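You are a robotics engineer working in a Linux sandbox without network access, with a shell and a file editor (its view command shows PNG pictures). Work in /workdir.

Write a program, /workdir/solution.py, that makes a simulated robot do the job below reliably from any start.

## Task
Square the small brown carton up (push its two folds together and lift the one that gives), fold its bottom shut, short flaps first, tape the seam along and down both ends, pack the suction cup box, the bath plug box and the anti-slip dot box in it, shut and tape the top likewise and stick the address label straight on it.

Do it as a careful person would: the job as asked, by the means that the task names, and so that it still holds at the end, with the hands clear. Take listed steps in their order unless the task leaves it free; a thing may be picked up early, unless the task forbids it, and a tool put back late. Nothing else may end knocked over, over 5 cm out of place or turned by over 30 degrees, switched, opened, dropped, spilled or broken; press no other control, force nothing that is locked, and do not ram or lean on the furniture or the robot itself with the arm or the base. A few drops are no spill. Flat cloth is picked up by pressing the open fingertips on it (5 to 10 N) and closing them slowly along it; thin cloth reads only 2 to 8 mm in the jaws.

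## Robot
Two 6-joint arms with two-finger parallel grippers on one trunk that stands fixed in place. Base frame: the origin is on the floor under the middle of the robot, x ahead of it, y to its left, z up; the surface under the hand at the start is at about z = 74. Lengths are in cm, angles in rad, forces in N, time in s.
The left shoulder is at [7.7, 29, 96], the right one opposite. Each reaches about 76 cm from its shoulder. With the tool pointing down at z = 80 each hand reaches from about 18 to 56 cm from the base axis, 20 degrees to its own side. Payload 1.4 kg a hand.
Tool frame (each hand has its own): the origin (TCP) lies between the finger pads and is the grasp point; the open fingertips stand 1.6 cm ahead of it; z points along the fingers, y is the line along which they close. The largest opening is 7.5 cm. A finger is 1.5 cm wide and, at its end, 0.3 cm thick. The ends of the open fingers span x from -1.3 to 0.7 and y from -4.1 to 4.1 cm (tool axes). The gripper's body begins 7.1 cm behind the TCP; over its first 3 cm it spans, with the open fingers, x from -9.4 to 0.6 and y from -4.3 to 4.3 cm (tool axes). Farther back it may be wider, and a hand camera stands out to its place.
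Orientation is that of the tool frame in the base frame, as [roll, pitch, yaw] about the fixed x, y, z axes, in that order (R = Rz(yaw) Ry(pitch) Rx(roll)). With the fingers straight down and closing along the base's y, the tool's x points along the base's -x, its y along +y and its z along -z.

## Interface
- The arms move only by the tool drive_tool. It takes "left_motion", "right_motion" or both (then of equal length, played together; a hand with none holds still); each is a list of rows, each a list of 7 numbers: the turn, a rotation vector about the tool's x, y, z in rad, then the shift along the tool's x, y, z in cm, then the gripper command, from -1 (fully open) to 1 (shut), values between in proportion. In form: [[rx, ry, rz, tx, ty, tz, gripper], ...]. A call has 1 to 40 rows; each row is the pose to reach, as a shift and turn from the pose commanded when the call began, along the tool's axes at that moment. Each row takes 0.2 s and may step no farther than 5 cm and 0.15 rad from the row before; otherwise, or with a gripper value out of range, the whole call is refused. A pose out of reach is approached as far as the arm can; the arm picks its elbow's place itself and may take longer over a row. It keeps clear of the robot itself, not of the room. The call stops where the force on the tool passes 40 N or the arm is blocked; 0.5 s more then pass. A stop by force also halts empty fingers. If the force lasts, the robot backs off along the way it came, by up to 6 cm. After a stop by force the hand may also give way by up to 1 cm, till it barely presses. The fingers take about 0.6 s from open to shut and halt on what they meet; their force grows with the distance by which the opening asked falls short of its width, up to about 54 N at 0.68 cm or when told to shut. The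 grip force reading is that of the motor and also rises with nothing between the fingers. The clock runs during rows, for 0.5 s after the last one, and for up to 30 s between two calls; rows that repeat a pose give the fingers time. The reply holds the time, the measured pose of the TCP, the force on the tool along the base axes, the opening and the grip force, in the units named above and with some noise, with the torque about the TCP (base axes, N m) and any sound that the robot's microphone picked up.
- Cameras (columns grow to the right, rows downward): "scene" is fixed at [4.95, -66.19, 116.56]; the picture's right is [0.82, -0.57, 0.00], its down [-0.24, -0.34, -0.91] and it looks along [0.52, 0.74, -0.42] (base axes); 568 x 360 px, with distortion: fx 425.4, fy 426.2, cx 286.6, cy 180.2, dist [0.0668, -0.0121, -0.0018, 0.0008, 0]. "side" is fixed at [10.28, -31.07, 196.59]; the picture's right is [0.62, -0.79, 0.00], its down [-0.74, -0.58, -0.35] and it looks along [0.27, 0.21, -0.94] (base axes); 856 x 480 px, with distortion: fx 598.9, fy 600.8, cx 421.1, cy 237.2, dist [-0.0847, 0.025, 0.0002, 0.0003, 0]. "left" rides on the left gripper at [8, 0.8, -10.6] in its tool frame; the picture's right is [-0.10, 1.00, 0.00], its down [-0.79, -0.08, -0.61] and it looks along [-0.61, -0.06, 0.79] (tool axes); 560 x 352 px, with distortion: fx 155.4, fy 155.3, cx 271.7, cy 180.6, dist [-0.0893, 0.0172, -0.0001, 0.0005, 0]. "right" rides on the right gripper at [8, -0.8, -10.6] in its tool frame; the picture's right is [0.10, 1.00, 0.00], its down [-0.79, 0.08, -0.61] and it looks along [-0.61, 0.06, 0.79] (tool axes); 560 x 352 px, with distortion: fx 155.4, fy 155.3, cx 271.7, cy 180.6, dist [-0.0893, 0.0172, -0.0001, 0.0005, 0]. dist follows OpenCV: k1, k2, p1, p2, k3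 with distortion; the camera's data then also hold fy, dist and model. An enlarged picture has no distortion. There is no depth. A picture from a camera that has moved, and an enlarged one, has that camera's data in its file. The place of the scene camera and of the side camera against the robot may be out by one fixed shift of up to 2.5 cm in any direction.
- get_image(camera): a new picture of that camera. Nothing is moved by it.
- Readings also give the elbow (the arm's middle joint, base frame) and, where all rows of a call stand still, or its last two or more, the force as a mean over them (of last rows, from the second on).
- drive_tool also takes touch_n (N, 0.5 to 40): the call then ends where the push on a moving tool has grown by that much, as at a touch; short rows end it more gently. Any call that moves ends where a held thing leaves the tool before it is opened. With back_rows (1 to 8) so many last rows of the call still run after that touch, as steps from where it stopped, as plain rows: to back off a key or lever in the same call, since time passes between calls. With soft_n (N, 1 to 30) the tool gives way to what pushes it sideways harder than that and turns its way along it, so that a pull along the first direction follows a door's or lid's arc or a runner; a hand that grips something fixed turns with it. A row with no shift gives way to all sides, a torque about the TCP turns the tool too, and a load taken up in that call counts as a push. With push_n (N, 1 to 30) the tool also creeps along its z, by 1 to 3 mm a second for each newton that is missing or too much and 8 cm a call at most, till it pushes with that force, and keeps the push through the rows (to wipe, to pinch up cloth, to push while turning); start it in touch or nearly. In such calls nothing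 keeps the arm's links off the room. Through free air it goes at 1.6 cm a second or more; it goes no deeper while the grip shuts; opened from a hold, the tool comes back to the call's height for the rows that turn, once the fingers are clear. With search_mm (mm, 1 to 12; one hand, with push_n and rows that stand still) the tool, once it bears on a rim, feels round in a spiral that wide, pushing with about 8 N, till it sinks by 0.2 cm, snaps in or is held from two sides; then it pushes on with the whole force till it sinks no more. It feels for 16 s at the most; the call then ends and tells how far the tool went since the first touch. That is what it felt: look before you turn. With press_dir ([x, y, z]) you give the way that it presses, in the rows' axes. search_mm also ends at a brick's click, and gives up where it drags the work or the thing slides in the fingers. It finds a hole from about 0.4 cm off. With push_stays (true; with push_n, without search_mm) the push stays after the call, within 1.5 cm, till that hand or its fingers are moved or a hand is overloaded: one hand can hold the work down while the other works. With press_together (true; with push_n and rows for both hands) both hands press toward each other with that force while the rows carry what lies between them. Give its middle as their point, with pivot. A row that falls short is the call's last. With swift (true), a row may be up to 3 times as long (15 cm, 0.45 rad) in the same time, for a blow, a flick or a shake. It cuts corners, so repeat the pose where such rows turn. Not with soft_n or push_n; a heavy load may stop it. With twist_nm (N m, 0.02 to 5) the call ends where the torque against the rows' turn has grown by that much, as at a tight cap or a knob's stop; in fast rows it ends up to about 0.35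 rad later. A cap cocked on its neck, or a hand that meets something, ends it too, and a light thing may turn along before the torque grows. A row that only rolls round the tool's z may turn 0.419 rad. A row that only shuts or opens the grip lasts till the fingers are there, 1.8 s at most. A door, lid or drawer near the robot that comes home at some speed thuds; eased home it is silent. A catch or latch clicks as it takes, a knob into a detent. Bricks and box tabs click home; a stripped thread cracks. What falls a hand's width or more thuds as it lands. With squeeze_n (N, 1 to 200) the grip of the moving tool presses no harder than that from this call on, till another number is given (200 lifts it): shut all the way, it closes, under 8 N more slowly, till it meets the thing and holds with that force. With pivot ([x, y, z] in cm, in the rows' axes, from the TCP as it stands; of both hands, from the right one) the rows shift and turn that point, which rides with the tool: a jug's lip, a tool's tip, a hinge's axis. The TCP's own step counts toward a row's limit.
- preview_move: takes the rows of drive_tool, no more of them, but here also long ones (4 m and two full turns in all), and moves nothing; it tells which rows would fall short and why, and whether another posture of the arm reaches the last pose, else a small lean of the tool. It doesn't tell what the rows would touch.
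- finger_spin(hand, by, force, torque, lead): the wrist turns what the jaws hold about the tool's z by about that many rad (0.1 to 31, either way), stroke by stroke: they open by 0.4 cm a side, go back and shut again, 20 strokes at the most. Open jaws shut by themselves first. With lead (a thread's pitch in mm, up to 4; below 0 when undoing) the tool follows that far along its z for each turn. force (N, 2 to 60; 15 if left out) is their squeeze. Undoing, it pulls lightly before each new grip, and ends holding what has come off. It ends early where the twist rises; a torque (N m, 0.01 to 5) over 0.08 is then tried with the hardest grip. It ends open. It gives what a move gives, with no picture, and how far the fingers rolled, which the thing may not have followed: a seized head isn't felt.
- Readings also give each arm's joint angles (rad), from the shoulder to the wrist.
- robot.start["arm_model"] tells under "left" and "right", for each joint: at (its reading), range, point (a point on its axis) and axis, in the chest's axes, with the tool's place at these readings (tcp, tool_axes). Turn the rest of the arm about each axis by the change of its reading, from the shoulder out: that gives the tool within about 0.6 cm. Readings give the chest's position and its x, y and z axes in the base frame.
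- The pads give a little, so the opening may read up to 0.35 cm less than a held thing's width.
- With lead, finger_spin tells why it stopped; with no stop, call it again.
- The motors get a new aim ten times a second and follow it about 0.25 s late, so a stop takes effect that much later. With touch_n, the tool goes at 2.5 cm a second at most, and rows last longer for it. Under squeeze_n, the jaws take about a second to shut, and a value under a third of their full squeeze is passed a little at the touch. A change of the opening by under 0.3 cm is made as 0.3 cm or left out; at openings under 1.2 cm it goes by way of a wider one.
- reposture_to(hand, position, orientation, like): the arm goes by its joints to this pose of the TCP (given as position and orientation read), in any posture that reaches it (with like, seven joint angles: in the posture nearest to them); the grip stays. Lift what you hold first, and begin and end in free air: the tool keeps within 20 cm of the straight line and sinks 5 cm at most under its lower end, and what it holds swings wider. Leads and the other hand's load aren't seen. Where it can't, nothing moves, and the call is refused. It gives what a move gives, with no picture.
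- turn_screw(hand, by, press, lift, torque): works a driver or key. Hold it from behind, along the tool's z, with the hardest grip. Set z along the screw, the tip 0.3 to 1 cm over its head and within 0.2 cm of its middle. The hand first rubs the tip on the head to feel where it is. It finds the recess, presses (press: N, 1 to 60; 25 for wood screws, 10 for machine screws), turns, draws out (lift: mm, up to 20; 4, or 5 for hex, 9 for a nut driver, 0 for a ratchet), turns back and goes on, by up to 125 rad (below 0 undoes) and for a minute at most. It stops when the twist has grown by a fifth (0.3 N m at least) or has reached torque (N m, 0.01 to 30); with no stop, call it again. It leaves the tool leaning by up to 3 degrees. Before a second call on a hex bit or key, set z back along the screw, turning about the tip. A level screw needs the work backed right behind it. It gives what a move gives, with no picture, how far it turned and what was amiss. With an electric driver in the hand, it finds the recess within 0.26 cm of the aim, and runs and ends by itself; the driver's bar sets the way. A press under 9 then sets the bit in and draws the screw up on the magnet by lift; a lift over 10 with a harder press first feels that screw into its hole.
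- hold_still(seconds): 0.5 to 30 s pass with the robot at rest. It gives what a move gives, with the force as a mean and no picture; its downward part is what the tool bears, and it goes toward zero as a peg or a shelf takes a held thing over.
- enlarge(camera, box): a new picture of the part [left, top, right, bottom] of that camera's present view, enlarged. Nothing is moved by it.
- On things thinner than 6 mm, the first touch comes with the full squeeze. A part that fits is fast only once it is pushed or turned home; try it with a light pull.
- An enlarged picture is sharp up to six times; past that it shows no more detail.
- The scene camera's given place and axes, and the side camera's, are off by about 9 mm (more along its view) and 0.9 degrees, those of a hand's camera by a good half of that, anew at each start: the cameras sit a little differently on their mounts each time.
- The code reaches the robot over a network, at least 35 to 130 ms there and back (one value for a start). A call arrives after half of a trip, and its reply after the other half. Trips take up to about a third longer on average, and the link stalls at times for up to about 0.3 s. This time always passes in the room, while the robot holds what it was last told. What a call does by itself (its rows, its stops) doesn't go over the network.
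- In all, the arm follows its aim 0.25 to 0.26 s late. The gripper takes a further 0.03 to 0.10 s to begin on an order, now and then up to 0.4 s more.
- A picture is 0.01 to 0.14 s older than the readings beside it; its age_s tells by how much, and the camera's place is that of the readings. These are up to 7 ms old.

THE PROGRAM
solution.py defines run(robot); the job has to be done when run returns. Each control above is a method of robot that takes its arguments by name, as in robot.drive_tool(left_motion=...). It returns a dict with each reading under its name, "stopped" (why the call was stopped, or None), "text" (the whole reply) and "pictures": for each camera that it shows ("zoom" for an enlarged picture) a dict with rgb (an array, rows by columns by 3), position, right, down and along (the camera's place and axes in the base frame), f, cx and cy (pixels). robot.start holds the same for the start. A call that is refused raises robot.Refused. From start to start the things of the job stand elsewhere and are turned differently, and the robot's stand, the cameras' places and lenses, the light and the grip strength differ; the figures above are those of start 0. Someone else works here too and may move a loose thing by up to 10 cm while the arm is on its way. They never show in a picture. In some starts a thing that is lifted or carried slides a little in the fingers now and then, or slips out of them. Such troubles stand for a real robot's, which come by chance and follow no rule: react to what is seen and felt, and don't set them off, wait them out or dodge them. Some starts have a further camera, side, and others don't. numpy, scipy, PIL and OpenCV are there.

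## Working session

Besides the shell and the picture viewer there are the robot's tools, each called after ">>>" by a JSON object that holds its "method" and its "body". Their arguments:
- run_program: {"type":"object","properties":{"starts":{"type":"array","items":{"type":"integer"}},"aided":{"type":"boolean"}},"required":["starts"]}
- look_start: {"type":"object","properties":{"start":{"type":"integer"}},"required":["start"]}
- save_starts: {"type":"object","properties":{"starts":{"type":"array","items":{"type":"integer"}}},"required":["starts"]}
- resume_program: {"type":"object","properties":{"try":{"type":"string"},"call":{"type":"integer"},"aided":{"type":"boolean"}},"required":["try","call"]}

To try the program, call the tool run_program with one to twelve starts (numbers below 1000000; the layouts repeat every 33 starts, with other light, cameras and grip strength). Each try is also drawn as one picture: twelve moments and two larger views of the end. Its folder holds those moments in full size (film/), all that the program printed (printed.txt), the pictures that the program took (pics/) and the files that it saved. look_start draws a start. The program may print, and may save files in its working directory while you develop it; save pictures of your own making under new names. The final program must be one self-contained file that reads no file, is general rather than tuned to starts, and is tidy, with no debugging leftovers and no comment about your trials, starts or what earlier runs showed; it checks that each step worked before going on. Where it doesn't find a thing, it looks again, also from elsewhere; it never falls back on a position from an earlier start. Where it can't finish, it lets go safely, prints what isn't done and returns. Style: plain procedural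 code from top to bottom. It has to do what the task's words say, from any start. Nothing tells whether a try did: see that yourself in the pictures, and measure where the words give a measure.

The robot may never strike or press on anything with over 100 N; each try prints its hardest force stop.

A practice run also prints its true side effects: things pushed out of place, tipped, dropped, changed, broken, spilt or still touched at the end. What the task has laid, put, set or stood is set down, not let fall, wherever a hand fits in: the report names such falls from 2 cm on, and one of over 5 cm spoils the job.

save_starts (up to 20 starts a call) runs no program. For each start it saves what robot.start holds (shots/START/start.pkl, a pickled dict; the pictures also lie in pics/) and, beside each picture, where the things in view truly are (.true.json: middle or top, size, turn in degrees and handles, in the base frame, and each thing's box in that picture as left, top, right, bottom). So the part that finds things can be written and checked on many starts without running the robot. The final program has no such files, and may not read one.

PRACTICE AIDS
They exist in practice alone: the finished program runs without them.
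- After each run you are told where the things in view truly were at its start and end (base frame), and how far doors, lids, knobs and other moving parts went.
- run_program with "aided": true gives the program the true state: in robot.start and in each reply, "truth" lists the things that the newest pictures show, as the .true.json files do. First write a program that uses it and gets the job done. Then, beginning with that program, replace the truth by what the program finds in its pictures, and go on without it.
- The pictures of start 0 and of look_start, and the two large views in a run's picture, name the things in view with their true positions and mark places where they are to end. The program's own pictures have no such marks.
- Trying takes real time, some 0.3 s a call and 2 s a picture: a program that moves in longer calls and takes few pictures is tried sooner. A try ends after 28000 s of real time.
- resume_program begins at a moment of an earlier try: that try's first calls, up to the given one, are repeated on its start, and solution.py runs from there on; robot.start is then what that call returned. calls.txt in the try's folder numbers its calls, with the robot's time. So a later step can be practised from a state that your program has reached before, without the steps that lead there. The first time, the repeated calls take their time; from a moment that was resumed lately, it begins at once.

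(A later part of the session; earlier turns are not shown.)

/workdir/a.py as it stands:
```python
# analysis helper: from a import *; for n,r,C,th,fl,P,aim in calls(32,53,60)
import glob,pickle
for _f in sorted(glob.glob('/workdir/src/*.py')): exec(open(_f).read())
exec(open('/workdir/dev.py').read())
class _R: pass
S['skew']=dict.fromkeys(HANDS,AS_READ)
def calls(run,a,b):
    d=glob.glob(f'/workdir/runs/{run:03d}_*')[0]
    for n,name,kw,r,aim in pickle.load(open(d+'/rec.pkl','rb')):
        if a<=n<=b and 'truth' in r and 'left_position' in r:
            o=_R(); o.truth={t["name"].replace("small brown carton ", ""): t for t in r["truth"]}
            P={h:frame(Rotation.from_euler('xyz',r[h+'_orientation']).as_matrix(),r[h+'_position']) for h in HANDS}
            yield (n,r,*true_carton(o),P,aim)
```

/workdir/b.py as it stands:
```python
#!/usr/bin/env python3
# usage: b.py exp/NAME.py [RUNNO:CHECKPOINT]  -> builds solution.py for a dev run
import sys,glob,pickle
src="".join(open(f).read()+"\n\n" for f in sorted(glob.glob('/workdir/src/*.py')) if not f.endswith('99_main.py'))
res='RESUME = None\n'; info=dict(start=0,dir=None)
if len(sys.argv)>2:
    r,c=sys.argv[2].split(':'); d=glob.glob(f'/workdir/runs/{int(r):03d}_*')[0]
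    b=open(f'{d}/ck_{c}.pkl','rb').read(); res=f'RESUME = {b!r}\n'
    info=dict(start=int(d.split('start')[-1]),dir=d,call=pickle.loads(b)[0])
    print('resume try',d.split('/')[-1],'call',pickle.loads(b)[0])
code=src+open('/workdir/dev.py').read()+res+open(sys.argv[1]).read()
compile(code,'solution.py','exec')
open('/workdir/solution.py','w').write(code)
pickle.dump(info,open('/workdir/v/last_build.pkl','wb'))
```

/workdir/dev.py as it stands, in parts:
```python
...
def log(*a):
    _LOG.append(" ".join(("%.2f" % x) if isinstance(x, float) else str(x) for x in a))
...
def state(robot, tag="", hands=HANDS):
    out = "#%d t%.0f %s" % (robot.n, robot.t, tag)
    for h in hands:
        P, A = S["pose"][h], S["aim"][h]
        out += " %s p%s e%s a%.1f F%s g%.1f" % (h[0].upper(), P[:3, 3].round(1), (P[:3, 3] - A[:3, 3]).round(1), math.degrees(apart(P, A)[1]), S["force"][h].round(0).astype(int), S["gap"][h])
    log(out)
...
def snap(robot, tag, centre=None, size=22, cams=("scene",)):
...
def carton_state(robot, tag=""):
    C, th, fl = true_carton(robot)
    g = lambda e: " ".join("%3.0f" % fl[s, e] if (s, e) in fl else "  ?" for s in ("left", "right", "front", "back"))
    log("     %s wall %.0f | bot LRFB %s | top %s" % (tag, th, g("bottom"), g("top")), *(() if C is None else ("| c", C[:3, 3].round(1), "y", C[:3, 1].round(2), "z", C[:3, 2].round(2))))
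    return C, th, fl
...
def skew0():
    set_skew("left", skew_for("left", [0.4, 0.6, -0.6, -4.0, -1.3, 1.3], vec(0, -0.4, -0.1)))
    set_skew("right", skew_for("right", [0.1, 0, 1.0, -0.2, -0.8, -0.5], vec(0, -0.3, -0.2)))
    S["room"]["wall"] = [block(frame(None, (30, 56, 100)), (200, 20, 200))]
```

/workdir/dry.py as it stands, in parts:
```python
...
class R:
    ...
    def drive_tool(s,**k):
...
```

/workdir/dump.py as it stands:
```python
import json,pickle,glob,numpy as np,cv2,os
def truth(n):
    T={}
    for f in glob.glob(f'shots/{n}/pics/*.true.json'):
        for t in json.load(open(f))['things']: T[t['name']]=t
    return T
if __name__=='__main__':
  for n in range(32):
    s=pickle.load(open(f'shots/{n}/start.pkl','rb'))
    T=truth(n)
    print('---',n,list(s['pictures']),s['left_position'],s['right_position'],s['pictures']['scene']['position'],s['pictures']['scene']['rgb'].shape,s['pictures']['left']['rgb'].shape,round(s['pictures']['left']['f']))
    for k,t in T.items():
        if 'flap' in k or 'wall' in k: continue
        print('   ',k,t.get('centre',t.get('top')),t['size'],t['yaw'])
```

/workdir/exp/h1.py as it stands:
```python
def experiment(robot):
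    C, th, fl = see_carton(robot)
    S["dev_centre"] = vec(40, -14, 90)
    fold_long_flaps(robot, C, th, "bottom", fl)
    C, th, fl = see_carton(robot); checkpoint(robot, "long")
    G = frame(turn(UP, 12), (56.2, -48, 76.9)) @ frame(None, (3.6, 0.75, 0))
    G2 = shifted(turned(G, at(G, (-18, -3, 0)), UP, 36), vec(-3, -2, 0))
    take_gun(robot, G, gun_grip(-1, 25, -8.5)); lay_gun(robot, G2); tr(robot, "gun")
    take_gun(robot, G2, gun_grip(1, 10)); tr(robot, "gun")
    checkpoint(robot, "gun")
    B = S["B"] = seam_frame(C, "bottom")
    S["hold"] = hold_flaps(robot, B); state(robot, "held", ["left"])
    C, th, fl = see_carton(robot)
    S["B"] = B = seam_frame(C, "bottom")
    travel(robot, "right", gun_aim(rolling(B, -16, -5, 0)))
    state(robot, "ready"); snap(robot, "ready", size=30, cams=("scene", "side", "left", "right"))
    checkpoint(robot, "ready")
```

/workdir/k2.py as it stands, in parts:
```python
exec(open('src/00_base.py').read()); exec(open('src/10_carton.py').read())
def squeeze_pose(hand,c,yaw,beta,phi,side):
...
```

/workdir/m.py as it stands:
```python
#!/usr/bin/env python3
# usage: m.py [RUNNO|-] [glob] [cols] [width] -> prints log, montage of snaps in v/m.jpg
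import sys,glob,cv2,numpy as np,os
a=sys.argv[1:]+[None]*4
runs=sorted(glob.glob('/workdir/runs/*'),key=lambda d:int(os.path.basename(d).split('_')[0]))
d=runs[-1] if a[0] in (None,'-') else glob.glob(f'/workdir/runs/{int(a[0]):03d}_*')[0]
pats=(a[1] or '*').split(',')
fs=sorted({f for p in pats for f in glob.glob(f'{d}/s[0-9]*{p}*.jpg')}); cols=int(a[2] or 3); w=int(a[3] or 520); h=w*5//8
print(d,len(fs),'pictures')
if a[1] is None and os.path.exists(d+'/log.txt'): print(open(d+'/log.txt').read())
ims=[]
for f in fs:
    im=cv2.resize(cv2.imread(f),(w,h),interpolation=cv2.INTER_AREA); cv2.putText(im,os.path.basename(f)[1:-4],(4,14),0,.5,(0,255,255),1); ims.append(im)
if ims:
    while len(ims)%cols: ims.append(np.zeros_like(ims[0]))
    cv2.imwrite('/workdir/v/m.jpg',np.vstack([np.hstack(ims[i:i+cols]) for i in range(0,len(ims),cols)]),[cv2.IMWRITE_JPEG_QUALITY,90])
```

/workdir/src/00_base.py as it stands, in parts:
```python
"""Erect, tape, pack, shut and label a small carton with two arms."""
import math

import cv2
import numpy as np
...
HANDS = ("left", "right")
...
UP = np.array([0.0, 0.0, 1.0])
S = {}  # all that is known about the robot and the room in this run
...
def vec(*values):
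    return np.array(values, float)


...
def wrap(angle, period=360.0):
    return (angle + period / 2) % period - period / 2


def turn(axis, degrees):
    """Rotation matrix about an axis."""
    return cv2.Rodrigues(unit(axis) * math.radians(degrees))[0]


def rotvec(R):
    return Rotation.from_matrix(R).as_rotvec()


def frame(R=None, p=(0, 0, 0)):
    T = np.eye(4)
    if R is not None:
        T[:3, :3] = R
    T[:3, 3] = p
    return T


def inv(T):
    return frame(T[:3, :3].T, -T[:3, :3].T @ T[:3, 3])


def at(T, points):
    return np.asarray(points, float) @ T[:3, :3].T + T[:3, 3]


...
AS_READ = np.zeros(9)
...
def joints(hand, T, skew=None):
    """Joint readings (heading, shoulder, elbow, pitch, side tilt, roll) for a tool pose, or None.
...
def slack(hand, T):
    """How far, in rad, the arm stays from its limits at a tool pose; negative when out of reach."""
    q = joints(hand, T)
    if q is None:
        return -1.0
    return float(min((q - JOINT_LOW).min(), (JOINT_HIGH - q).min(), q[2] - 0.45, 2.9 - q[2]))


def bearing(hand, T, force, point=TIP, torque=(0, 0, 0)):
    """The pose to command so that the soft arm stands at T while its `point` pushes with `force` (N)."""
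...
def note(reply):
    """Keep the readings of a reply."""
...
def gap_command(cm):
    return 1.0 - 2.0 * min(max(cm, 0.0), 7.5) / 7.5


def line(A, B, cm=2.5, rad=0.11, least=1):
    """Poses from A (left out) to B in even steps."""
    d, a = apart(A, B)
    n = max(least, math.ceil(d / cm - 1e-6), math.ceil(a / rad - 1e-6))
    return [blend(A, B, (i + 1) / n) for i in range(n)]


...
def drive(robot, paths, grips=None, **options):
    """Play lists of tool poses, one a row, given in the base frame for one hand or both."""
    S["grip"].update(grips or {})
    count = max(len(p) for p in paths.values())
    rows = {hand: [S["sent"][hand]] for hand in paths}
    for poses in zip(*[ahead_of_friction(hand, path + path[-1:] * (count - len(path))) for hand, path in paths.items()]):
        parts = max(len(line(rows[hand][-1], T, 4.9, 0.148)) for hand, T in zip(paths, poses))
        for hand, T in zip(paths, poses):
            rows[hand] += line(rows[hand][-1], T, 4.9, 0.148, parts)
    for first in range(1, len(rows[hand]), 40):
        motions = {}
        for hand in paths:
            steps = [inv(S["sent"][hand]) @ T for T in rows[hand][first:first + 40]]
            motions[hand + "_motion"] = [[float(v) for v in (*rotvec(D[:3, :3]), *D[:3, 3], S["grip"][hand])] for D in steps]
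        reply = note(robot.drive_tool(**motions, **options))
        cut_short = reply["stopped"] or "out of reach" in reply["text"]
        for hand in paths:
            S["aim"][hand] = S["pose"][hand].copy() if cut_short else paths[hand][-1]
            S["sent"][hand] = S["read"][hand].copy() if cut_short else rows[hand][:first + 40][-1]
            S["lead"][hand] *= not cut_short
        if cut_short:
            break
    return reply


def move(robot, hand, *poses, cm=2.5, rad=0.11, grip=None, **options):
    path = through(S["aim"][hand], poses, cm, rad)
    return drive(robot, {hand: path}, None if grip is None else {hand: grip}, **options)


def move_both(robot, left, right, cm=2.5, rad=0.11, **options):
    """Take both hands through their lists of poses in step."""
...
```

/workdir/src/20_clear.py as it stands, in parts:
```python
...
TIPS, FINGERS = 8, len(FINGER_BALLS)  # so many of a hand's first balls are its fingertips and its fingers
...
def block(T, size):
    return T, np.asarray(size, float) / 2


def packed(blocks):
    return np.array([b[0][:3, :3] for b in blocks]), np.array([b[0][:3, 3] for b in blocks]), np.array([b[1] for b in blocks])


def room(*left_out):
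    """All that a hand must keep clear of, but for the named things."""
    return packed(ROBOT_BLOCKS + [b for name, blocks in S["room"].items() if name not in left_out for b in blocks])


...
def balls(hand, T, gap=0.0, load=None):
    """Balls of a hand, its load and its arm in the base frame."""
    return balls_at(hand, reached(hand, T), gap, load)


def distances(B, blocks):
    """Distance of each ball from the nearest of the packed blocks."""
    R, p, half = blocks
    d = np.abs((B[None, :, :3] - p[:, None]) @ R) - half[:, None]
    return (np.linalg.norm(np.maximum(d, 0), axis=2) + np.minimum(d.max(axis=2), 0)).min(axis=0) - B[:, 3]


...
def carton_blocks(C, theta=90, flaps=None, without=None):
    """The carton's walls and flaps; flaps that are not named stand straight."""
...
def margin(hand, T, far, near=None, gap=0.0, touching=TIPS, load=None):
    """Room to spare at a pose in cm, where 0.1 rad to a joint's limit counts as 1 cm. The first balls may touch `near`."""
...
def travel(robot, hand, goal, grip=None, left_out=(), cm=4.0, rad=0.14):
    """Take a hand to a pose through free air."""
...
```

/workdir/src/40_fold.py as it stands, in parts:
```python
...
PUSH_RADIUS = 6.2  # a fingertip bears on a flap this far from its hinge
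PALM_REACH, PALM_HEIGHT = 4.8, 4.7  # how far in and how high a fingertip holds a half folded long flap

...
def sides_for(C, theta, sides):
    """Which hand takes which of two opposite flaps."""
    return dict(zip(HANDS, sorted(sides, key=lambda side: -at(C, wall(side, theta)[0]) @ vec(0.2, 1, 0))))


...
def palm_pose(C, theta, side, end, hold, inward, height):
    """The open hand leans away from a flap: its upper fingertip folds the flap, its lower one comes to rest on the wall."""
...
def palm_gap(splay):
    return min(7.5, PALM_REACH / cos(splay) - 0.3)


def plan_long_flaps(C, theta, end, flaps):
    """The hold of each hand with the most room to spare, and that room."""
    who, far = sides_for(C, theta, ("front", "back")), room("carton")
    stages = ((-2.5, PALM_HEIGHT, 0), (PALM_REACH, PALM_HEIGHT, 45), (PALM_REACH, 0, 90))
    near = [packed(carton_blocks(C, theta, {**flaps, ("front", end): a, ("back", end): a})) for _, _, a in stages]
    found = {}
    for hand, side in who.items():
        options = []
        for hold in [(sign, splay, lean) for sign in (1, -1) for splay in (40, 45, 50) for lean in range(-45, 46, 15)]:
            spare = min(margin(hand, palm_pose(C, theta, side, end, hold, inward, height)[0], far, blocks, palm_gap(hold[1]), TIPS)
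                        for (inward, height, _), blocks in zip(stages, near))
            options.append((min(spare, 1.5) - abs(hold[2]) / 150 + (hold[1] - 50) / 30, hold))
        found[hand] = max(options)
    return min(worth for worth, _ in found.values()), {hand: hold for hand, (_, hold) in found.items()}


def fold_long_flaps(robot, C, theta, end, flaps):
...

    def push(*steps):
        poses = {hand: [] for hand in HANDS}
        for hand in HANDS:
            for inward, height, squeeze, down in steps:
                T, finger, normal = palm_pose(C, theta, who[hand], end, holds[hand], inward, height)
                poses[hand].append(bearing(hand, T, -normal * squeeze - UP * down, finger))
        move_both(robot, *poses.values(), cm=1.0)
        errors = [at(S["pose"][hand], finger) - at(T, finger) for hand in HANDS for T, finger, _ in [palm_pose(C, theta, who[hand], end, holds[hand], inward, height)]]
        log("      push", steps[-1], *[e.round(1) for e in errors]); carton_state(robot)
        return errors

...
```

View /workdir/v/m.jpg

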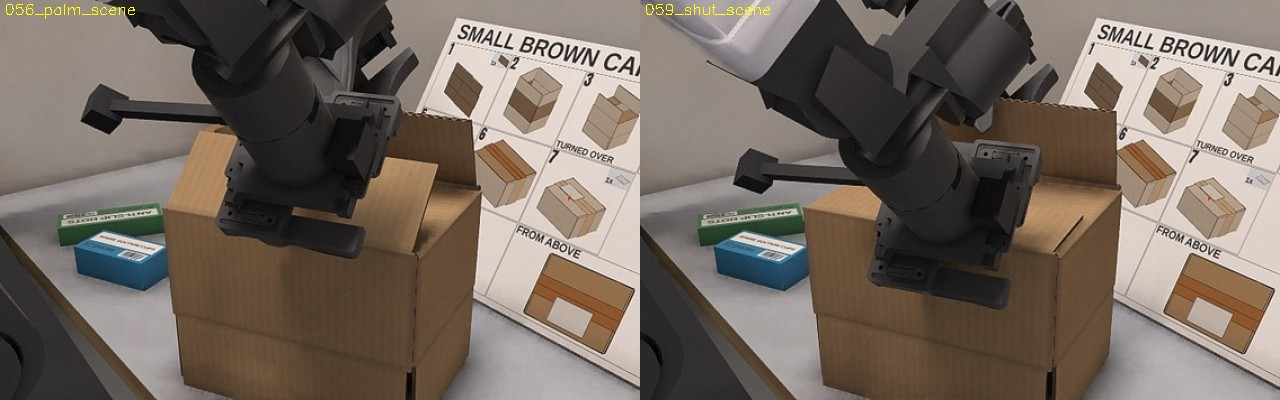

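```bash
cd /workdir && python3 - <<'E'
s=open('src/40_fold.py').read()
old=s[s.index("    def push(*steps):"):]
new='''    extra = {hand: np.zeros(3) for hand in HANDS}

    def push(inward, height, squeeze, down, rounds=1):
        goals = {hand: palm_pose(C, theta, who[hand], end, holds[hand], inward, height) for hand in HANDS}
        for _ in range(rounds):
            move_both(robot, *[[bearing(hand, T, extra[hand] - normal * squeeze - UP * down, finger)] for hand, (T, finger, normal) in goals.items()], cm=1.0)
            lags = {hand: at(T, finger) - at(S["pose"][hand], finger) for hand, (T, finger, _) in goals.items()}
            log("      push", inward, height, *[e.round(1) for e in lags.values()], *[e.round(1) for e in extra.values()]); carton_state(robot)
            for hand, lag in lags.items():
                extra[hand] = np.clip(extra[hand] + lag * vec(1.6, 1.6, 3), -7, 7)
            if max(np.linalg.norm(lag) for lag in lags.values()) < 0.9:
                break

    for hand in HANDS:
        travel(robot, hand, palm_pose(C, theta, who[hand], end, holds[hand], -2.5, PALM_HEIGHT)[0], gap_command(palm_gap(holds[hand][1])))
    push(-0.3, PALM_HEIGHT + 0.3, 0, 0)
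    push(2, PALM_HEIGHT + 0.3, 8, 0, 2)
    push(3.5, PALM_HEIGHT, 8, 1, 2)
    push(PALM_REACH, PALM_HEIGHT - 0.5, 8, 3, 2)
    snap(robot, "palm", size=28)
    push(PALM_REACH, 2.2, 4, 8, 2)
    push(PALM_REACH, 0, 2, 11)
    state(robot, "shut"); snap(robot, "shut", size=28)
    for way in ([(PALM_REACH - 0.5, 0), (3.5, 4)], [(0, 6)]):
        move_both(robot, *[[palm_pose(C, theta, who[hand], end, holds[hand], *step)[0] for step in way] for hand in HANDS], cm=1.0)
'''
open('src/40_fold.py','w').write(s.replace(old,new).replace("PALM_REACH, PALM_HEIGHT = 4.8, 4.7","PALM_REACH, PALM_HEIGHT = 4.8, 4.6"))
s=open('exp/h1.py').read()
open('exp/h1.py','w').write(s.replace("def experiment(robot):\n","def experiment(robot):\n    skew0()\n"))
E
./b.py exp/h1.py 32:short && ./dry.py
```

```text
resume try 032_start0 call 50
Traceback (most recent call last):
  File "solution.py", line 1168, in run
    experiment(robot)
    ~~~~~~~~~~^^^^^^^
  File "solution.py", line 1249, in experiment
    fold_long_flaps(robot, C, th, "bottom", fl)
    ~~~~~~~~~~~~~~~^^^^^^^^^^^^^^^^^^^^^^^^^^^^
  File "solution.py", line 901, in fold_long_flaps
    raise Failed("the long flaps are out of reach")
Failed: the long flaps are out of reach

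real time 0 s, calls 50, sim 0 s
```

```bash
cd /workdir && cat > k16.py <<'E'
from a import *
n,old=pickle.load(open('runs/032_start0/ck_short.pkl','rb')); S.update(old); S['skew']=dict.fromkeys(HANDS,AS_READ); S['read']=dict(S['pose'])
skew0(); C,fl,th=S['C'],S['flaps'],87
for wy in (56,60,100):
    S["room"]["wall"] = [block(frame(None, (30, wy, 100)), (200, 20, 200))]
    print(wy,plan_long_flaps(C,th,'bottom',fl))
far=room('carton'); stages = ((-2.5, PALM_HEIGHT, 0), (PALM_REACH, PALM_HEIGHT, 45), (PALM_REACH, 0, 90))
near = [packed(carton_blocks(C, th, {**fl, ("front", 'bottom'): a, ("back", 'bottom'): a})) for _, _, a in stages]
for hand,side in sides_for(C,th,('front','back')).items():
  for hold in [(sign, splay, lean) for sign in (1, -1) for splay in (45,) for lean in range(-60, 61, 15)]:
    o=[]
    for (i,h,_),b in zip(stages,near):
        T=palm_pose(C,th,side,'bottom',hold,i,h)[0]; sl=slack(hand,T)
        o.append('%5.1f'%(10*sl)+(' %5.1f %5.1f'%(distances(balls(hand,T,6.5),far).min(),distances(balls(hand,T,6.5)[TIPS:],b).min()) if sl>-1 else ' '*12))
    if '-10.0' not in o[0]: print(hand,hold,' |'.join(o),np.degrees(joints(hand,T)).round(0) if sl>-1 else '')
E
python3 k16.py
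```

```text
56 (-3.614144134282433, {'left': (1, 40, -45), 'right': (-1, 45, 0)})
60 (-3.614144134282433, {'left': (1, 40, -45), 'right': (-1, 45, 0)})
100 (-3.614144134282433, {'left': (1, 40, -45), 'right': (-1, 45, 0)})
left (1, 45, -60)   7.1   6.5   3.4 |  8.3   6.9   1.5 |  8.3   6.5   0.5 [-34.  43.  93. -14. -41. -31.]
left (-1, 45, -60)  -6.0   6.9  -0.6 | -5.0   7.4  -1.2 | -5.0   6.7  -2.0 [-38.  41. 114. -34. -37. 147.]
left (-1, 45, -45)  -9.3   6.6   0.5 | -7.6   7.2  -1.0 | -7.6   6.7  -1.5 [-35.  40.  99.   2. -45. 162.]
left (-1, 45, -30)  -8.8   6.3   2.5 |-10.7             |-10.7             
right (1, 45, -60)   4.0   1.4  -0.7 |  3.5   3.9  -1.1 |  3.5   2.1  -2.0 [ 59.  27. 126.  37. -68. -29.]
right (1, 45, -45)   3.5   0.2   0.5 |  5.0   4.1  -1.0 |  4.2   3.6  -1.5 [ 58.   9. 142.  12. -58. -54.]
right (1, 45, -30)   2.1   2.1   2.5 |  3.5   5.4   0.8 |  2.3   5.2  -0.7 [ 54.  -7. 153.   1. -43. -69.]
right (1, 45, -15)   1.6   1.5   4.2 |  2.7   6.4   2.6 |  1.3   3.3   1.7 [ 45. -21. 159.   0. -22. -81.]
right (1, 45, 0)   1.7   2.0   5.0 |  2.7   6.3   3.7 |  1.1   3.3   2.5 [ 30. -30. 160.   4.   3. -92.]
right (1, 45, 15)   0.0   2.3   5.0 |  2.2   7.2   4.0 |  1.7   5.0   2.9 [  13.  -27.  157.   11.   29. -105.]
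right (1, 45, 30)  -5.4   3.5   4.7 | -1.1   9.0   3.5 | -1.1   7.8   1.5 [   1.  -15.  148.   24.   49. -124.]
right (1, 45, 45) -10.6             | -6.1  10.2   2.6 | -6.1   9.0   0.8 [  -7.    4.  134.   49.   60. -153.]
right (1, 45, 60)  -7.3   6.6   3.4 | -9.9   9.3   1.5 | -9.9   9.0   0.5 [-10.  25. 117.  80.  62. 175.]
right (-1, 45, -60)  -8.5   0.7   3.4 | -3.8   5.0   1.7 | -3.8   5.0   0.5 [ 55.   2. 142.  35. -68. 140.]
right (-1, 45, -45)  -0.5   1.9   4.1 |  1.9   6.7   2.6 |  1.9   4.4   0.8 [ 47. -18. 155.   9. -53. 107.]
right (-1, 45, -30)   1.6   1.7   4.7 |  2.6   6.1   3.5 |  1.1   3.1   1.5 [ 33. -29. 160.   3. -29.  91.]
right (-1, 45, -15)   1.8   3.2   5.0 |  2.8   6.8   4.0 |  1.2   4.1   2.9 [ 16. -29. 159.   3.  -2.  79.]
right (-1, 45, 0)   2.6   2.7   5.0 |  3.5   8.1   3.7 |  2.1   5.7   2.5 [  3. -21. 154.   5.  22.  68.]
right (-1, 45, 15)   3.9   2.1   4.2 |  4.8   8.7   2.6 |  3.6   8.3   1.7 [ -6.  -7. 146.  12.  40.  56.]
right (-1, 45, 30)   5.7   3.8   2.5 |  6.2   9.6   0.8 |  5.7   9.1  -0.7 [-10.   9. 133.  27.  52.  40.]
right (-1, 45, 45)   2.9   5.9   0.5 |  4.9   9.3  -1.0 |  4.9   9.0  -1.5 [-10.  26. 117.  50.  60.  20.]
right (-1, 45, 60)  -0.2   8.4  -0.7 |  0.4   8.8  -1.2 |  1.8   8.7  -2.0 [-9. 44. 99. 78. 62. -4.]
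```

```bash
cd /workdir && sed -i 's/for splay in (40, 45, 50) for lean in range(-45, 46, 15)\]/for splay in (30, 35, 40, 45, 50) for lean in range(-60, 61, 10)]/' src/40_fold.py && sed -i 's/(30, 56, 100)/(30, 59, 100)/' dev.py && ./b.py exp/h1.py 32:short && ./dry.py
```

```text
resume try 032_start0 call 50
! long 0.67 {'left': (1, 50, -50), 'right': (-1, 45, 0)}
! hold 1.20 (8, 30, 1)
real time 1 s, calls 87, sim 77 s
```

>>> {"method": "resume_program", "body": {"try": "032_start0", "call": 50, "aided": true}}

```text
start 0: the program ran to its end; ended at 148 s after 17 calls; force stops 0; side effects: order carton back bottom is still touched; picture: runs/039_start0/film.png
truly, at the start (base frame, cm): suction cup box middle [30.2, 14.2, 75.8], turned -61.0 degrees; small brown carton inside top [39.8, -7.0, 81.8], turned -87.0 degrees; bath plug box middle [47.3, 17.1, 75.5], turned 116.0 degrees; anti-slip dot box middle [32.8, 26.1, 75.3], turned 164.0 degrees; address label middle [60.8, 14.3, 81.5], turned -78.0 degrees; small brown carton left bottom flap middle [35.6, -3.7, 74.8], turned to 0.0 degrees (shut 90.0, open 0.0); small brown carton front bottom flap middle [35.4, -7.3, 74.2], turned to 0.0 degrees (shut 90.0, open 0.0); small brown carton back bottom flap middle [36.1, -22.2, 75.1], turned to 0.0 degrees (shut 90.0, open 0.0); small brown carton left wall middle [44.1, -3.3, 74.8], turned to 2.0 degrees (shut 90.0, open 0.0); small brown carton right bottom flap middle [36.6, -25.7, 74.4], turned to -0.0 degrees (shut 90.0, open 0.0); small brown carton back wall middle [44.9, -21.8, 75.1], turned to 178.0 degrees (shut 90.0, open 0.0); small brown carton right wall middle [45.1, -25.3, 74.4], turned to 2.0 degrees (shut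 90.0, open 0.0); small brown carton left top flap middle [52.6, -2.9, 74.8], turned to 0.0 degrees (shut 90.0, open 0.0); small brown carton front top flap middle [53.1, -6.4, 74.2], turned to 0.0 degrees (shut 90.0, open 0.0); small brown carton back top flap middle [53.8, -21.4, 75.1], turned to 0.0 degrees (shut 90.0, open 0.0); label feeder middle [64.1, 15.0, 77.7], turned -78.0 degrees
truly, at the end (base frame, cm): small brown carton middle [30.7, -21.5, 86.6], turned -59.0 degrees; suction cup box middle [30.2, 14.2, 75.8], turned -61.0 degrees; small brown carton inside top [37.3, -17.5, 91.1], turned -59.0 degrees; bath plug box middle [47.3, 17.1, 75.5], turned 116.0 degrees; anti-slip dot box middle [32.8, 26.1, 75.3], turned 164.0 degrees; address label middle [60.8, 14.3, 81.5], turned -78.0 degrees; small brown carton back wall middle [43.6, -13.0, 86.6], turned to 87.6 degrees (shut 90.0, open 0.0); small brown carton back bottom flap middle [40.4, -14.9, 92.5], turned to 77.9 degrees (shut 90.0, open 0.0); small brown carton left bottom flap middle [33.5, -10.8, 91.3], turned to 90.5 degrees (shut 90.0, open 0.0); small brown carton left wall middle [31.4, -7.6, 86.6], turned to 92.4 degrees (shut 90.0, open 0.0); small brown carton back top flap middle [43.1, -13.2, 77.8], turned to 7.0 degrees (shut 90.0, open 0.0); small brown carton right bottom flap middle [40.8, -23.6, 91.1], turned to 92.8 degrees (shut 90.0, open 0.0); small brown carton front bottom flap middle [33.3, -19.9, 94.1], turned to 50.3 degrees (shut 90.0, open 0.0); small brown carton left top flap middle [31.4, -7.6, 78.1], turned to 0.0 degrees (shut 90.0, open 0.0); small brown carton right wall middle [42.9, -26.8, 86.6], turned to 92.4 degrees (shut 90.0, open 0.0); blue tape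 gun middle [55.7, -48.5, 76.9], turned 32.0 degrees
truly, parts that move: small brown carton left bottom flap turns from 90 (shut) to 0 (open) degrees: 0 at the start, 0 to 101.4 on the way, 90.5 at the end; small brown carton front bottom flap turns from 90 (shut) to 0 (open) degrees: 0 at the start, -1.4 to 90.4 on the way, 50.3 at the end; small brown carton back bottom flap turns from 90 (shut) to 0 (open) degrees: 0 at the start, -1.4 to 90.4 on the way, 77.9 at the end; small brown carton left wall turns from 90 (shut) to 0 (open) degrees: 2 at the start, 2 to 92.4 on the way, 92.4 at the end; small brown carton right bottom flap turns from 90 (shut) to 0 (open) degrees: -0 at the start, -0 to 102.1 on the way, 92.8 at the end; small brown carton back wall turns from 90 (shut) to 0 (open) degrees: 178 at the start, 87.6 to 178 on the way, 87.6 at the end; small brown carton right wall turns from 90 (shut) to 0 (open) degrees: 2 at the start, 2 to 92.4 on the way, 92.4 at the end; small brown carton left top flap turns from 90 (shut) to 0 (open) degrees: 0 at the start, 0 to 0 on the way, 0 at the end
```

```bash
cd /workdir && ./m.py | cut -c1-190
```

```text
/workdir/runs/039_start0 2 pictures
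      wall 87 | bot LRFB 101 102  -1  -1 | top  -0   0   1   ? | c [ 39.  -15.6  86.6] y [-0.55  0.84 -0.  ] z [-0. -0. -1.]
! long 0.67 {'left': (1, 50, -50), 'right': (-1, 45, 0)}
      push -0.30 4.90 [ 0.  -0.1  0.6] [-0.   0.   0.3] [0. 0. 0.] [0. 0. 0.]
      wall 87 | bot LRFB  99 100  -1  -1 | top  -0   ?   1   0 | c [ 39.  -15.6  86.7] y [-0.55  0.84  0.  ] z [-0. -0. -1.]
      push 2 4.90 [ 1.3  0.8 -0.8] [-0.7 -0.2 -0.9] [ 0.  -0.1  1.7] [-0.   0.   0.8]
      wall 87 | bot LRFB  94  95  37  12 | top   0   ?   1   0 | c [ 37.1 -16.9  86.6] y [-0.54  0.84  0.  ] z [-0.  0. -1.]
      push 2 4.90 [ 1.1  0.7 -0.6] [-0.7 -0.2 -0.7] [ 2.   1.1 -0.8] [-1.1 -0.2 -1.9]
      wall 87 | bot LRFB  91  93  38  12 | top   0   ?   1   0 | c [ 37.1 -16.9  86.6] y [-0.54  0.84  0.  ] z [-0.  0. -1.]
      push 3.50 4.60 [-0.9 -0.4  0.9] [-0.2  0.2 -0.2] [ 3.8  2.2 -2.7] [-2.1 -0.5 -4. ]
      wall 87 | bot LRFB  91  93  43  11 | top   0   ?  -2   4 | c [ 37.4 -16.7  86.6] y [-0.54  0.84  0.  ] z [ 0.  0. -1.]
      push 3.50 4.60 [-0.8 -0.4  0.7] [-0.2  0.1 -0.2] [ 2.4  1.6 -0.1] [-2.4 -0.2 -4.7]
      wall 87 | bot LRFB  91  93  44  11 | top   0   ?  -2   2 | c [ 37.5 -16.7  86.6] y [-0.54  0.84  0.  ] z [-0.  0. -1.]
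      push 4.80 4.10 [-1.5 -0.5 -0.7] [-0.1  0.2 -0.5] [1.1 1.1 1.9] [-2.7  0.  -5.3]
      wall 87 | bot LRFB  91  93  44  28 | top   0   ? -12   9 | c [ 38.5 -16.   86.5] y [-0.54  0.84  0.  ] z [ 0.  0. -1.]
      push 4.80 4.10 [ 0.6  0.5 -0.8] [-0.2  0.2 -0.4] [-1.3  0.3 -0.3] [-2.8  0.4 -6.7]
      wall 87 | bot LRFB  91  93  44  46 | top   0   ? -13  11 | c [ 38.6 -15.9  86.5] y [-0.54  0.84 -0.  ] z [ 0.  0. -1.]
      push 4.80 2.20 [-0.5 -0.2  1.4] [-0.5 -0.3 -1.7] [-0.3  1.2 -2.8] [-3.1  0.7 -7. ]
      wall 87 | bot LRFB  91  93  40  80 | top   0   ? -20  20 | c [ 39.6 -15.3  86.3] y [-0.54  0.84  0.  ] z [ 0.  0. -1.]
   #62 drive_tool stopped in row 2 (left hand): the held thing left the tool; the commanded pose is now the measured one
      push 4.80 2.20 [-1.3 -0.2  0.6] [-1.2 -0.7 -3.6] [-1.2  0.8  1.3] [-3.9  0.2 -7. ]
      wall 87 | bot LRFB  91  93  36  78 | top   0   ?  -5  13 | c [ 40.3 -15.1  86.6] y [-0.49  0.87  0.  ] z [-0.01 -0.   -1.  ]
   #63 drive_tool right hand out of reach, approached as far as the arm can: row 18 (row 18: the arm would meet the robot's body; short by 1.2 cm and 0.035 rad)
      push 4.80 0 [-0.3 -0.  -0.2] [2.  0.1 1.1] [-3.3  0.5  3.2] [-5.8 -0.9 -7. ]
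      wall 88 | bot LRFB  91  93  90  90 | top   0   ?  -1   8 | c [ 39.7 -15.4  86.6] y [-0.49  0.87  0.  ] z [-0. -0. -1.]
#63 t139 shut L p[ 44.3 -11.3  89.8] e[0. 0. 0.] a0.0 F[ 4  5 11] g7.2 R p[ 31.1 -19.2  89.5] e[0. 0. 0.] a0.0 F[-5 -4 23] g6.6
      wall 91 | bot LRFB  91  93  50  84 | top   0   ?   1   8 | c [ 37.4 -15.5  86.6] y [-0.5   0.86  0.  ] z [-0. -0. -1.]
== checkpoint long call 66
Traceback (most recent call last):
  File "solution.py", line 1168, in run
    experiment(robot)
    ~~~~~~~~~~^^^^^^^
  File "solution.py", line 1253, in experiment
    take_gun(robot, G, gun_grip(-1, 25, -8.5)); lay_gun(robot, G2); tr(robot, "gun")
    ~~~~~~~~^^^^^^^^^^^^^^^^^^^^^^^^^^^^^^^^^^
  File "solution.py", line 1033, in take_gun
    travel(robot, "right", shifted(T, -T[:3, 2] * 6), gap_command(6))
    ~~~~~~^^^^^^^^^^^^^^^^^^^^^^^^^^^^^^^^^^^^^^^^^^^^^^^^^^^^^^^^^^^
  File "solution.py", line 509, in travel
    raise Failed("the %s hand was stopped on its way" % hand)
<run_path>.Failed: the right hand was stopped on its way

real time 38 s, calls 67, sim 148 s
```

View /workdir/v/m.jpg

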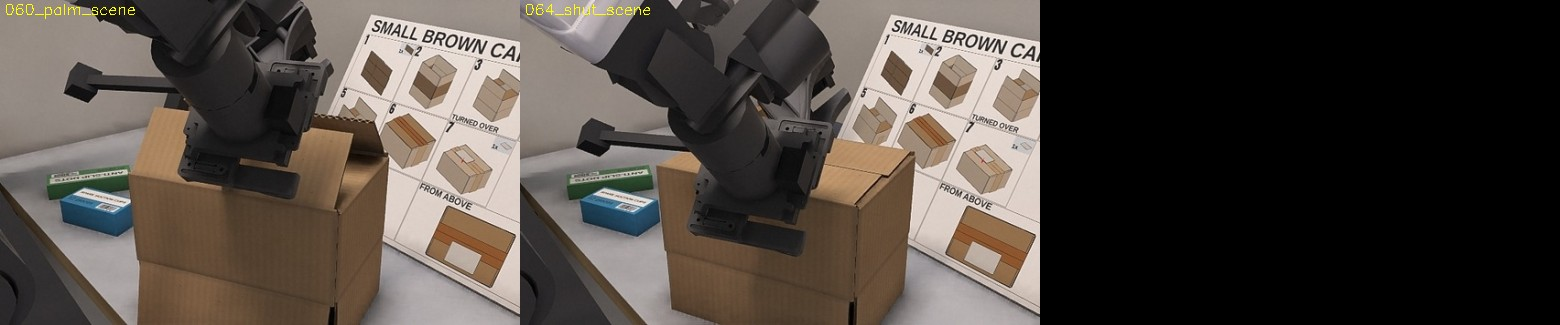

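```bash
cd /workdir && cat top.py | head -30; python3 - <<'E'
from a import *
from dump import truth
for n in range(32):
    T=truth(n); ins=T['small brown carton inside']; yaw=wrap(ins['yaw']+90); F=frame(turn(UP,yaw),ins['top'][:2]+[74]); F=F@frame(None,(4.5,-7.5,0))
    loc=lambda k: at(inv(F),T[k]['centre'])[:2].round(0).astype(int).tolist() if k in T else None
    print(n,F[:2,3].round(0),'%4.0f'%yaw,*[str(loc(k)).replace(' ','') for k in list(GOODS)+['label feeder']],'feeder',T['label feeder']['centre'][:2],T['label feeder']['yaw'])
E
```

```text
import pickle,numpy as np,cv2,sys
from dump import truth
def proj(c,P):
    d=P-np.array(c['position']); z=d@np.array(c['along']); x=d@np.array(c['right'])/z; y=d@np.array(c['down'])/z
    k=c.get('dist',[0]*5); r=x*x+y*y; g=1+k[0]*r+k[1]*r*r+k[4]*r**3
    u=c['f']*(x*g+2*k[2]*x*y+k[3]*(r+2*x*x))+c['cx']; v=c.get('fy',c['f'])*(y*g+k[2]*(r+2*y*y)+2*k[3]*x*y)+c['cy']
    u[(z<1)|(r>2)]=-99
    return u,v
def top(c,z=76,s=2.6):
    X,Y=np.meshgrid(np.arange(100,-10,-1/s),np.arange(80,-90,-1/s),indexing='ij')
    u,v=proj(c,np.stack([X,Y,np.full_like(X,z)],-1))
    return cv2.remap(c['rgb'][:,:,::-1].copy(),u.astype('f'),v.astype('f'),cv2.INTER_LINEAR)
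if __name__=='__main__':
  for part in range(2):
    ims=[]
    for n in range(part*16,part*16+16):
        s=pickle.load(open(f'shots/{n}/start.pkl','rb'))
        cams=sorted([s['pictures'][k] for k in ('scene','side') if k in s['pictures']],key=lambda c:c['along'][2])
        a=top(cams[0]); b=top(cams[-1]); a[a.sum(2)==0]=b[a.sum(2)==0]
        for y in (30,-30): cv2.circle(a,(int((80-y)*2.6),int(94*2.6)),4,(0,0,255),-1)
        cv2.putText(a,str(n),(4,20),0,.7,(0,255,255),2); ims.append(a)
    cv2.imwrite(f'v/top{part}.jpg',np.vstack([np.hstack(ims[i:i+4]) for i in range(0,16,4)]),[1,88])
0 [ 45. -14.]    3 [-13,29] [4,31] [-10,41] [21,28] feeder [64.1, 15.0] -78.0
1 [48. 10.]   40 [12,31] [4,43] [-4,29] [27,26] feeder [52.3, 47.5] -48.0
2 [51. 11.]   36 [-9,35] [1,29] [2,51] [17,33] feeder [45.9, 48.5] -30.0Traceback (most recent call last):
  File "<stdin>", line 6, in <module>
KeyError: 'label feeder'
```

View /workdir/v/top0.jpg

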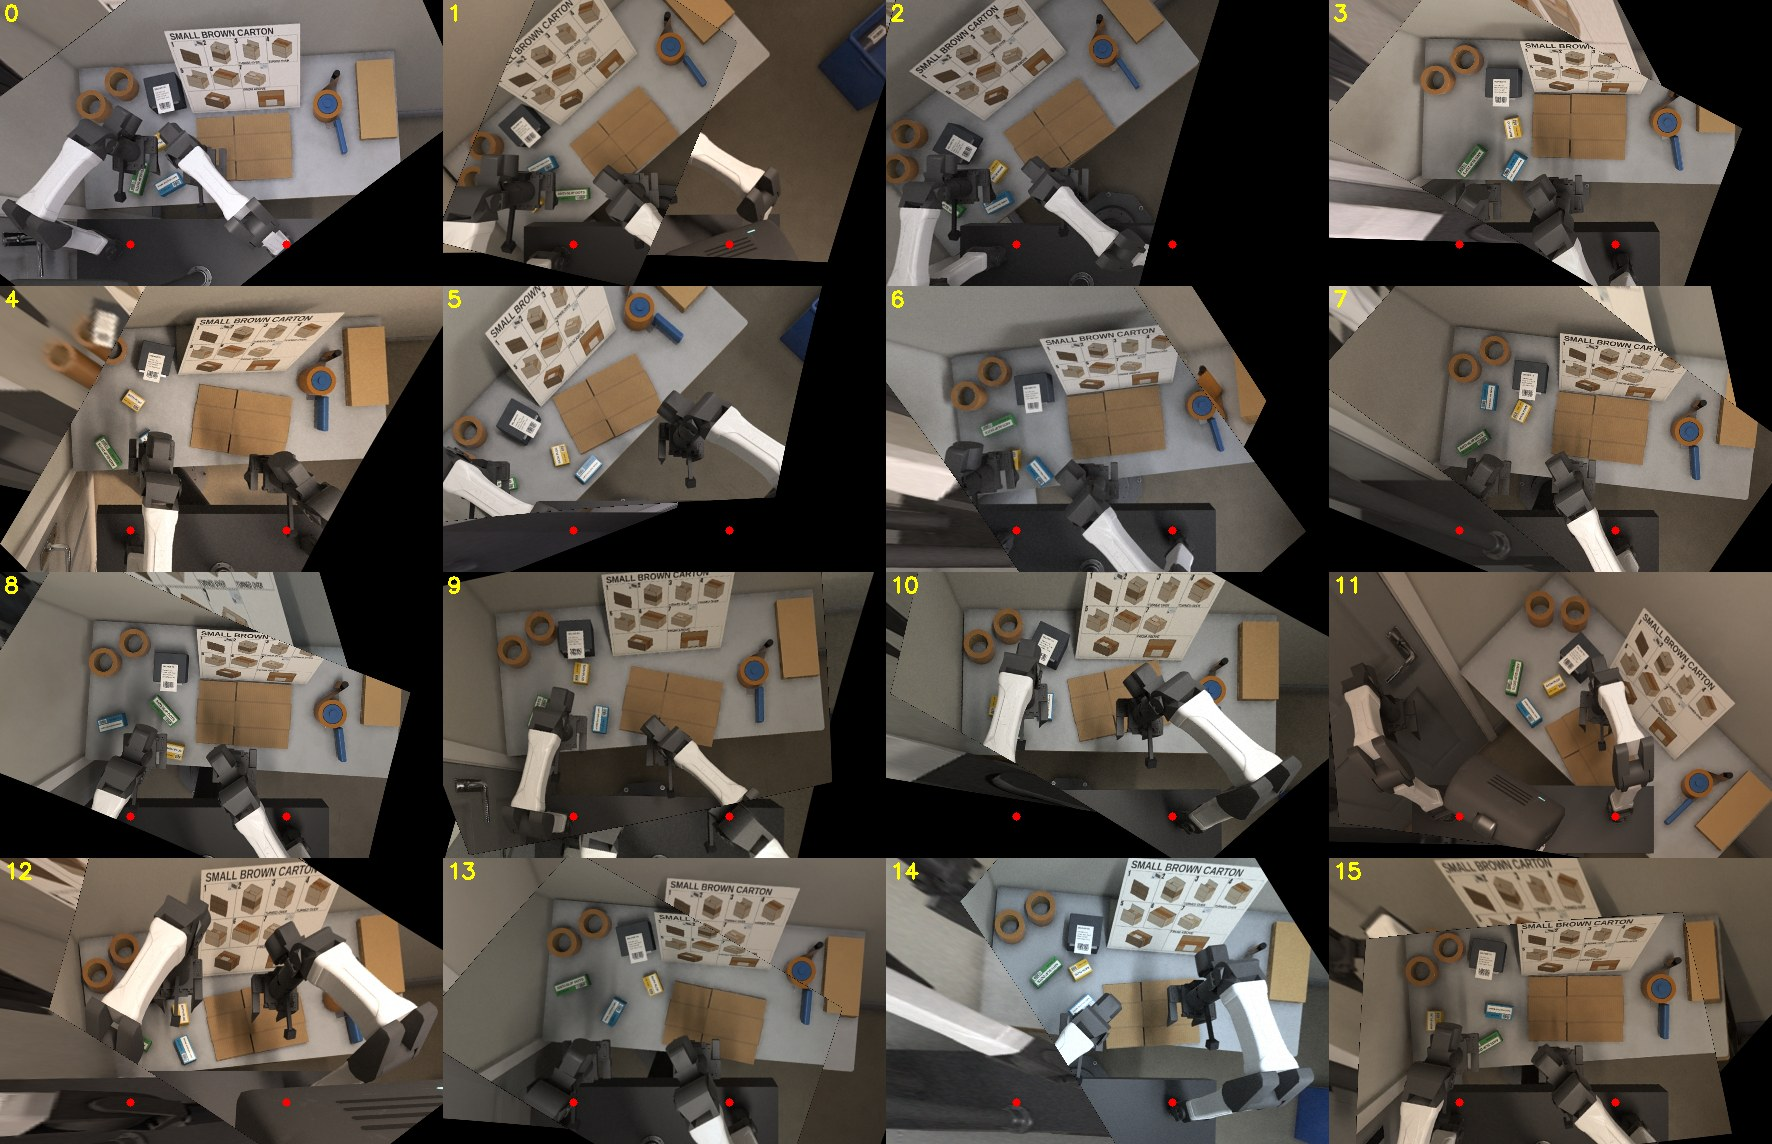

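```bash
cd /workdir && python3 - <<'E'
s=open('src/40_fold.py').read()
old=s[s.index("    extra = {hand: np.zeros(3)"):]
new='''    def push(inward, height, squeeze, down):
        goals = {hand: palm_pose(C, theta, who[hand], end, holds[hand], inward, height) for hand in HANDS}
        move_both(robot, *[[bearing(hand, T, -normal * squeeze - UP * down, finger)] for hand, (T, finger, normal) in goals.items()], cm=1.0)
        lags = [at(S["pose"][hand], finger) - at(T, finger) for hand, (T, finger, _) in goals.items()]
        log("      push", inward, height, squeeze, *[e.round(1) for e in lags]); carton_state(robot)
        return sum(lag @ normal for lag, (_, _, normal) in zip(lags, goals.values()))

    for hand in HANDS:
        travel(robot, hand, palm_pose(C, theta, who[hand], end, holds[hand], -2.5, PALM_HEIGHT)[0], gap_command(palm_gap(holds[hand][1])))
    push(-0.3, PALM_HEIGHT + 0.4, 0, 0)
    push(2, PALM_HEIGHT, 6, 0)
    for squeeze in (8, 10, 12, 14):
        if push(PALM_REACH, PALM_HEIGHT - 0.2, squeeze, 2.5) < 1.2:
            break
    snap(robot, "palm", size=28)
    push(PALM_REACH, 2.5, 4, 7)
    push(PALM_REACH, 0, 2, 10)
    state(robot, "shut"); snap(robot, "shut", size=28)
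    move_both(robot, *[[palm_pose(C, theta, who[hand], end, holds[hand], *step)[0] for step in ((PALM_REACH - 0.5, 0), (3.5, 4), (0, 6))] for hand in HANDS], cm=1.0)
'''
s=s.replace(old,new)
s=s.replace('''            spare = min(margin(hand, palm_pose(C, theta, side, end, hold, inward, height)[0], far, blocks, palm_gap(hold[1]), TIPS)
                        for (inward, height, _), blocks in zip(stages, near))
''','''            spare = min(margin(hand, palm_pose(C, theta, side, end, hold, inward, height)[0], far, blocks, palm_gap(hold[1]), TIPS)
                        for (inward, height, _), blocks in zip(stages, near))
            if spare > -1:
                T, finger, _ = palm_pose(C, theta, side, end, hold, PALM_REACH, 0)
                spare = min(spare, margin(hand, bearing(hand, T, -UP * 10, finger), far, None, 7.5) - 0.5)
''')
open('src/40_fold.py','w').write(s)
s=open('src/00_base.py').read()
old=s[s.index("    for first in range(1, len(rows[hand]), 40):"):s.index("def move(robot")]
new='''    first = 1
    while first < len(rows[hand]):
        motions = {}
        for hand in paths:
            steps = [inv(S["sent"][hand]) @ T for T in rows[hand][first:first + 40]]
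            motions[hand + "_motion"] = [[float(v) for v in (*rotvec(D[:3, :3]), *D[:3, 3], S["grip"][hand])] for D in steps]
        reply = note(robot.drive_tool(**motions, **options))
        cut_short = reply["stopped"] or "out of reach" in reply["text"]
        for hand in paths:
            S["aim"][hand] = S["pose"][hand].copy() if cut_short else paths[hand][-1]
            S["sent"][hand] = S["read"][hand].copy() if cut_short else rows[hand][:first + 40][-1]
            S["lead"][hand] *= not cut_short
        slipped = re.search(r"row (\\d+) \\((\\w+) hand\\): the held thing left", reply["text"])
        if slipped and slipped[2] not in S["load"]:
            first = min(first + int(slipped[1]), len(rows[hand]) - 1)
            parts = max(len(line(S["sent"][hand], rows[hand][first], 2.0, 0.1)) for hand in paths)
            rows = {hand: [None] + line(S["sent"][hand], rows[hand][first], 2.0, 0.1, parts) + rows[hand][first + 1:] for hand in paths}
            first = 1
        elif cut_short:
            break
        else:
            first += 40
    return reply


'''
s=s.replace(old,new).replace("import math\n","import math\nimport re\n")
open('src/00_base.py','w').write(s)
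E
./b.py exp/h1.py 32:short && ./dry.py
```

```text
resume try 032_start0 call 50
drive 2 right slack 0.01 row 37 [-2.02 -0.11  1.25 -1.25 -0.02 -2.02] [ -4.13 -41.57 161.29]
drive 3 right slack 0.00 row 20 [-2.62 -0.32  1.15 -1.53 -0.22 -1.99] [  9.33 -19.33 158.25]
! long 0.67 {'left': (1, 50, -50), 'right': (-1, 45, 10)}
! hold 1.20 (8, 30, 1)
real time 1 s, calls 83, sim 82 s
```

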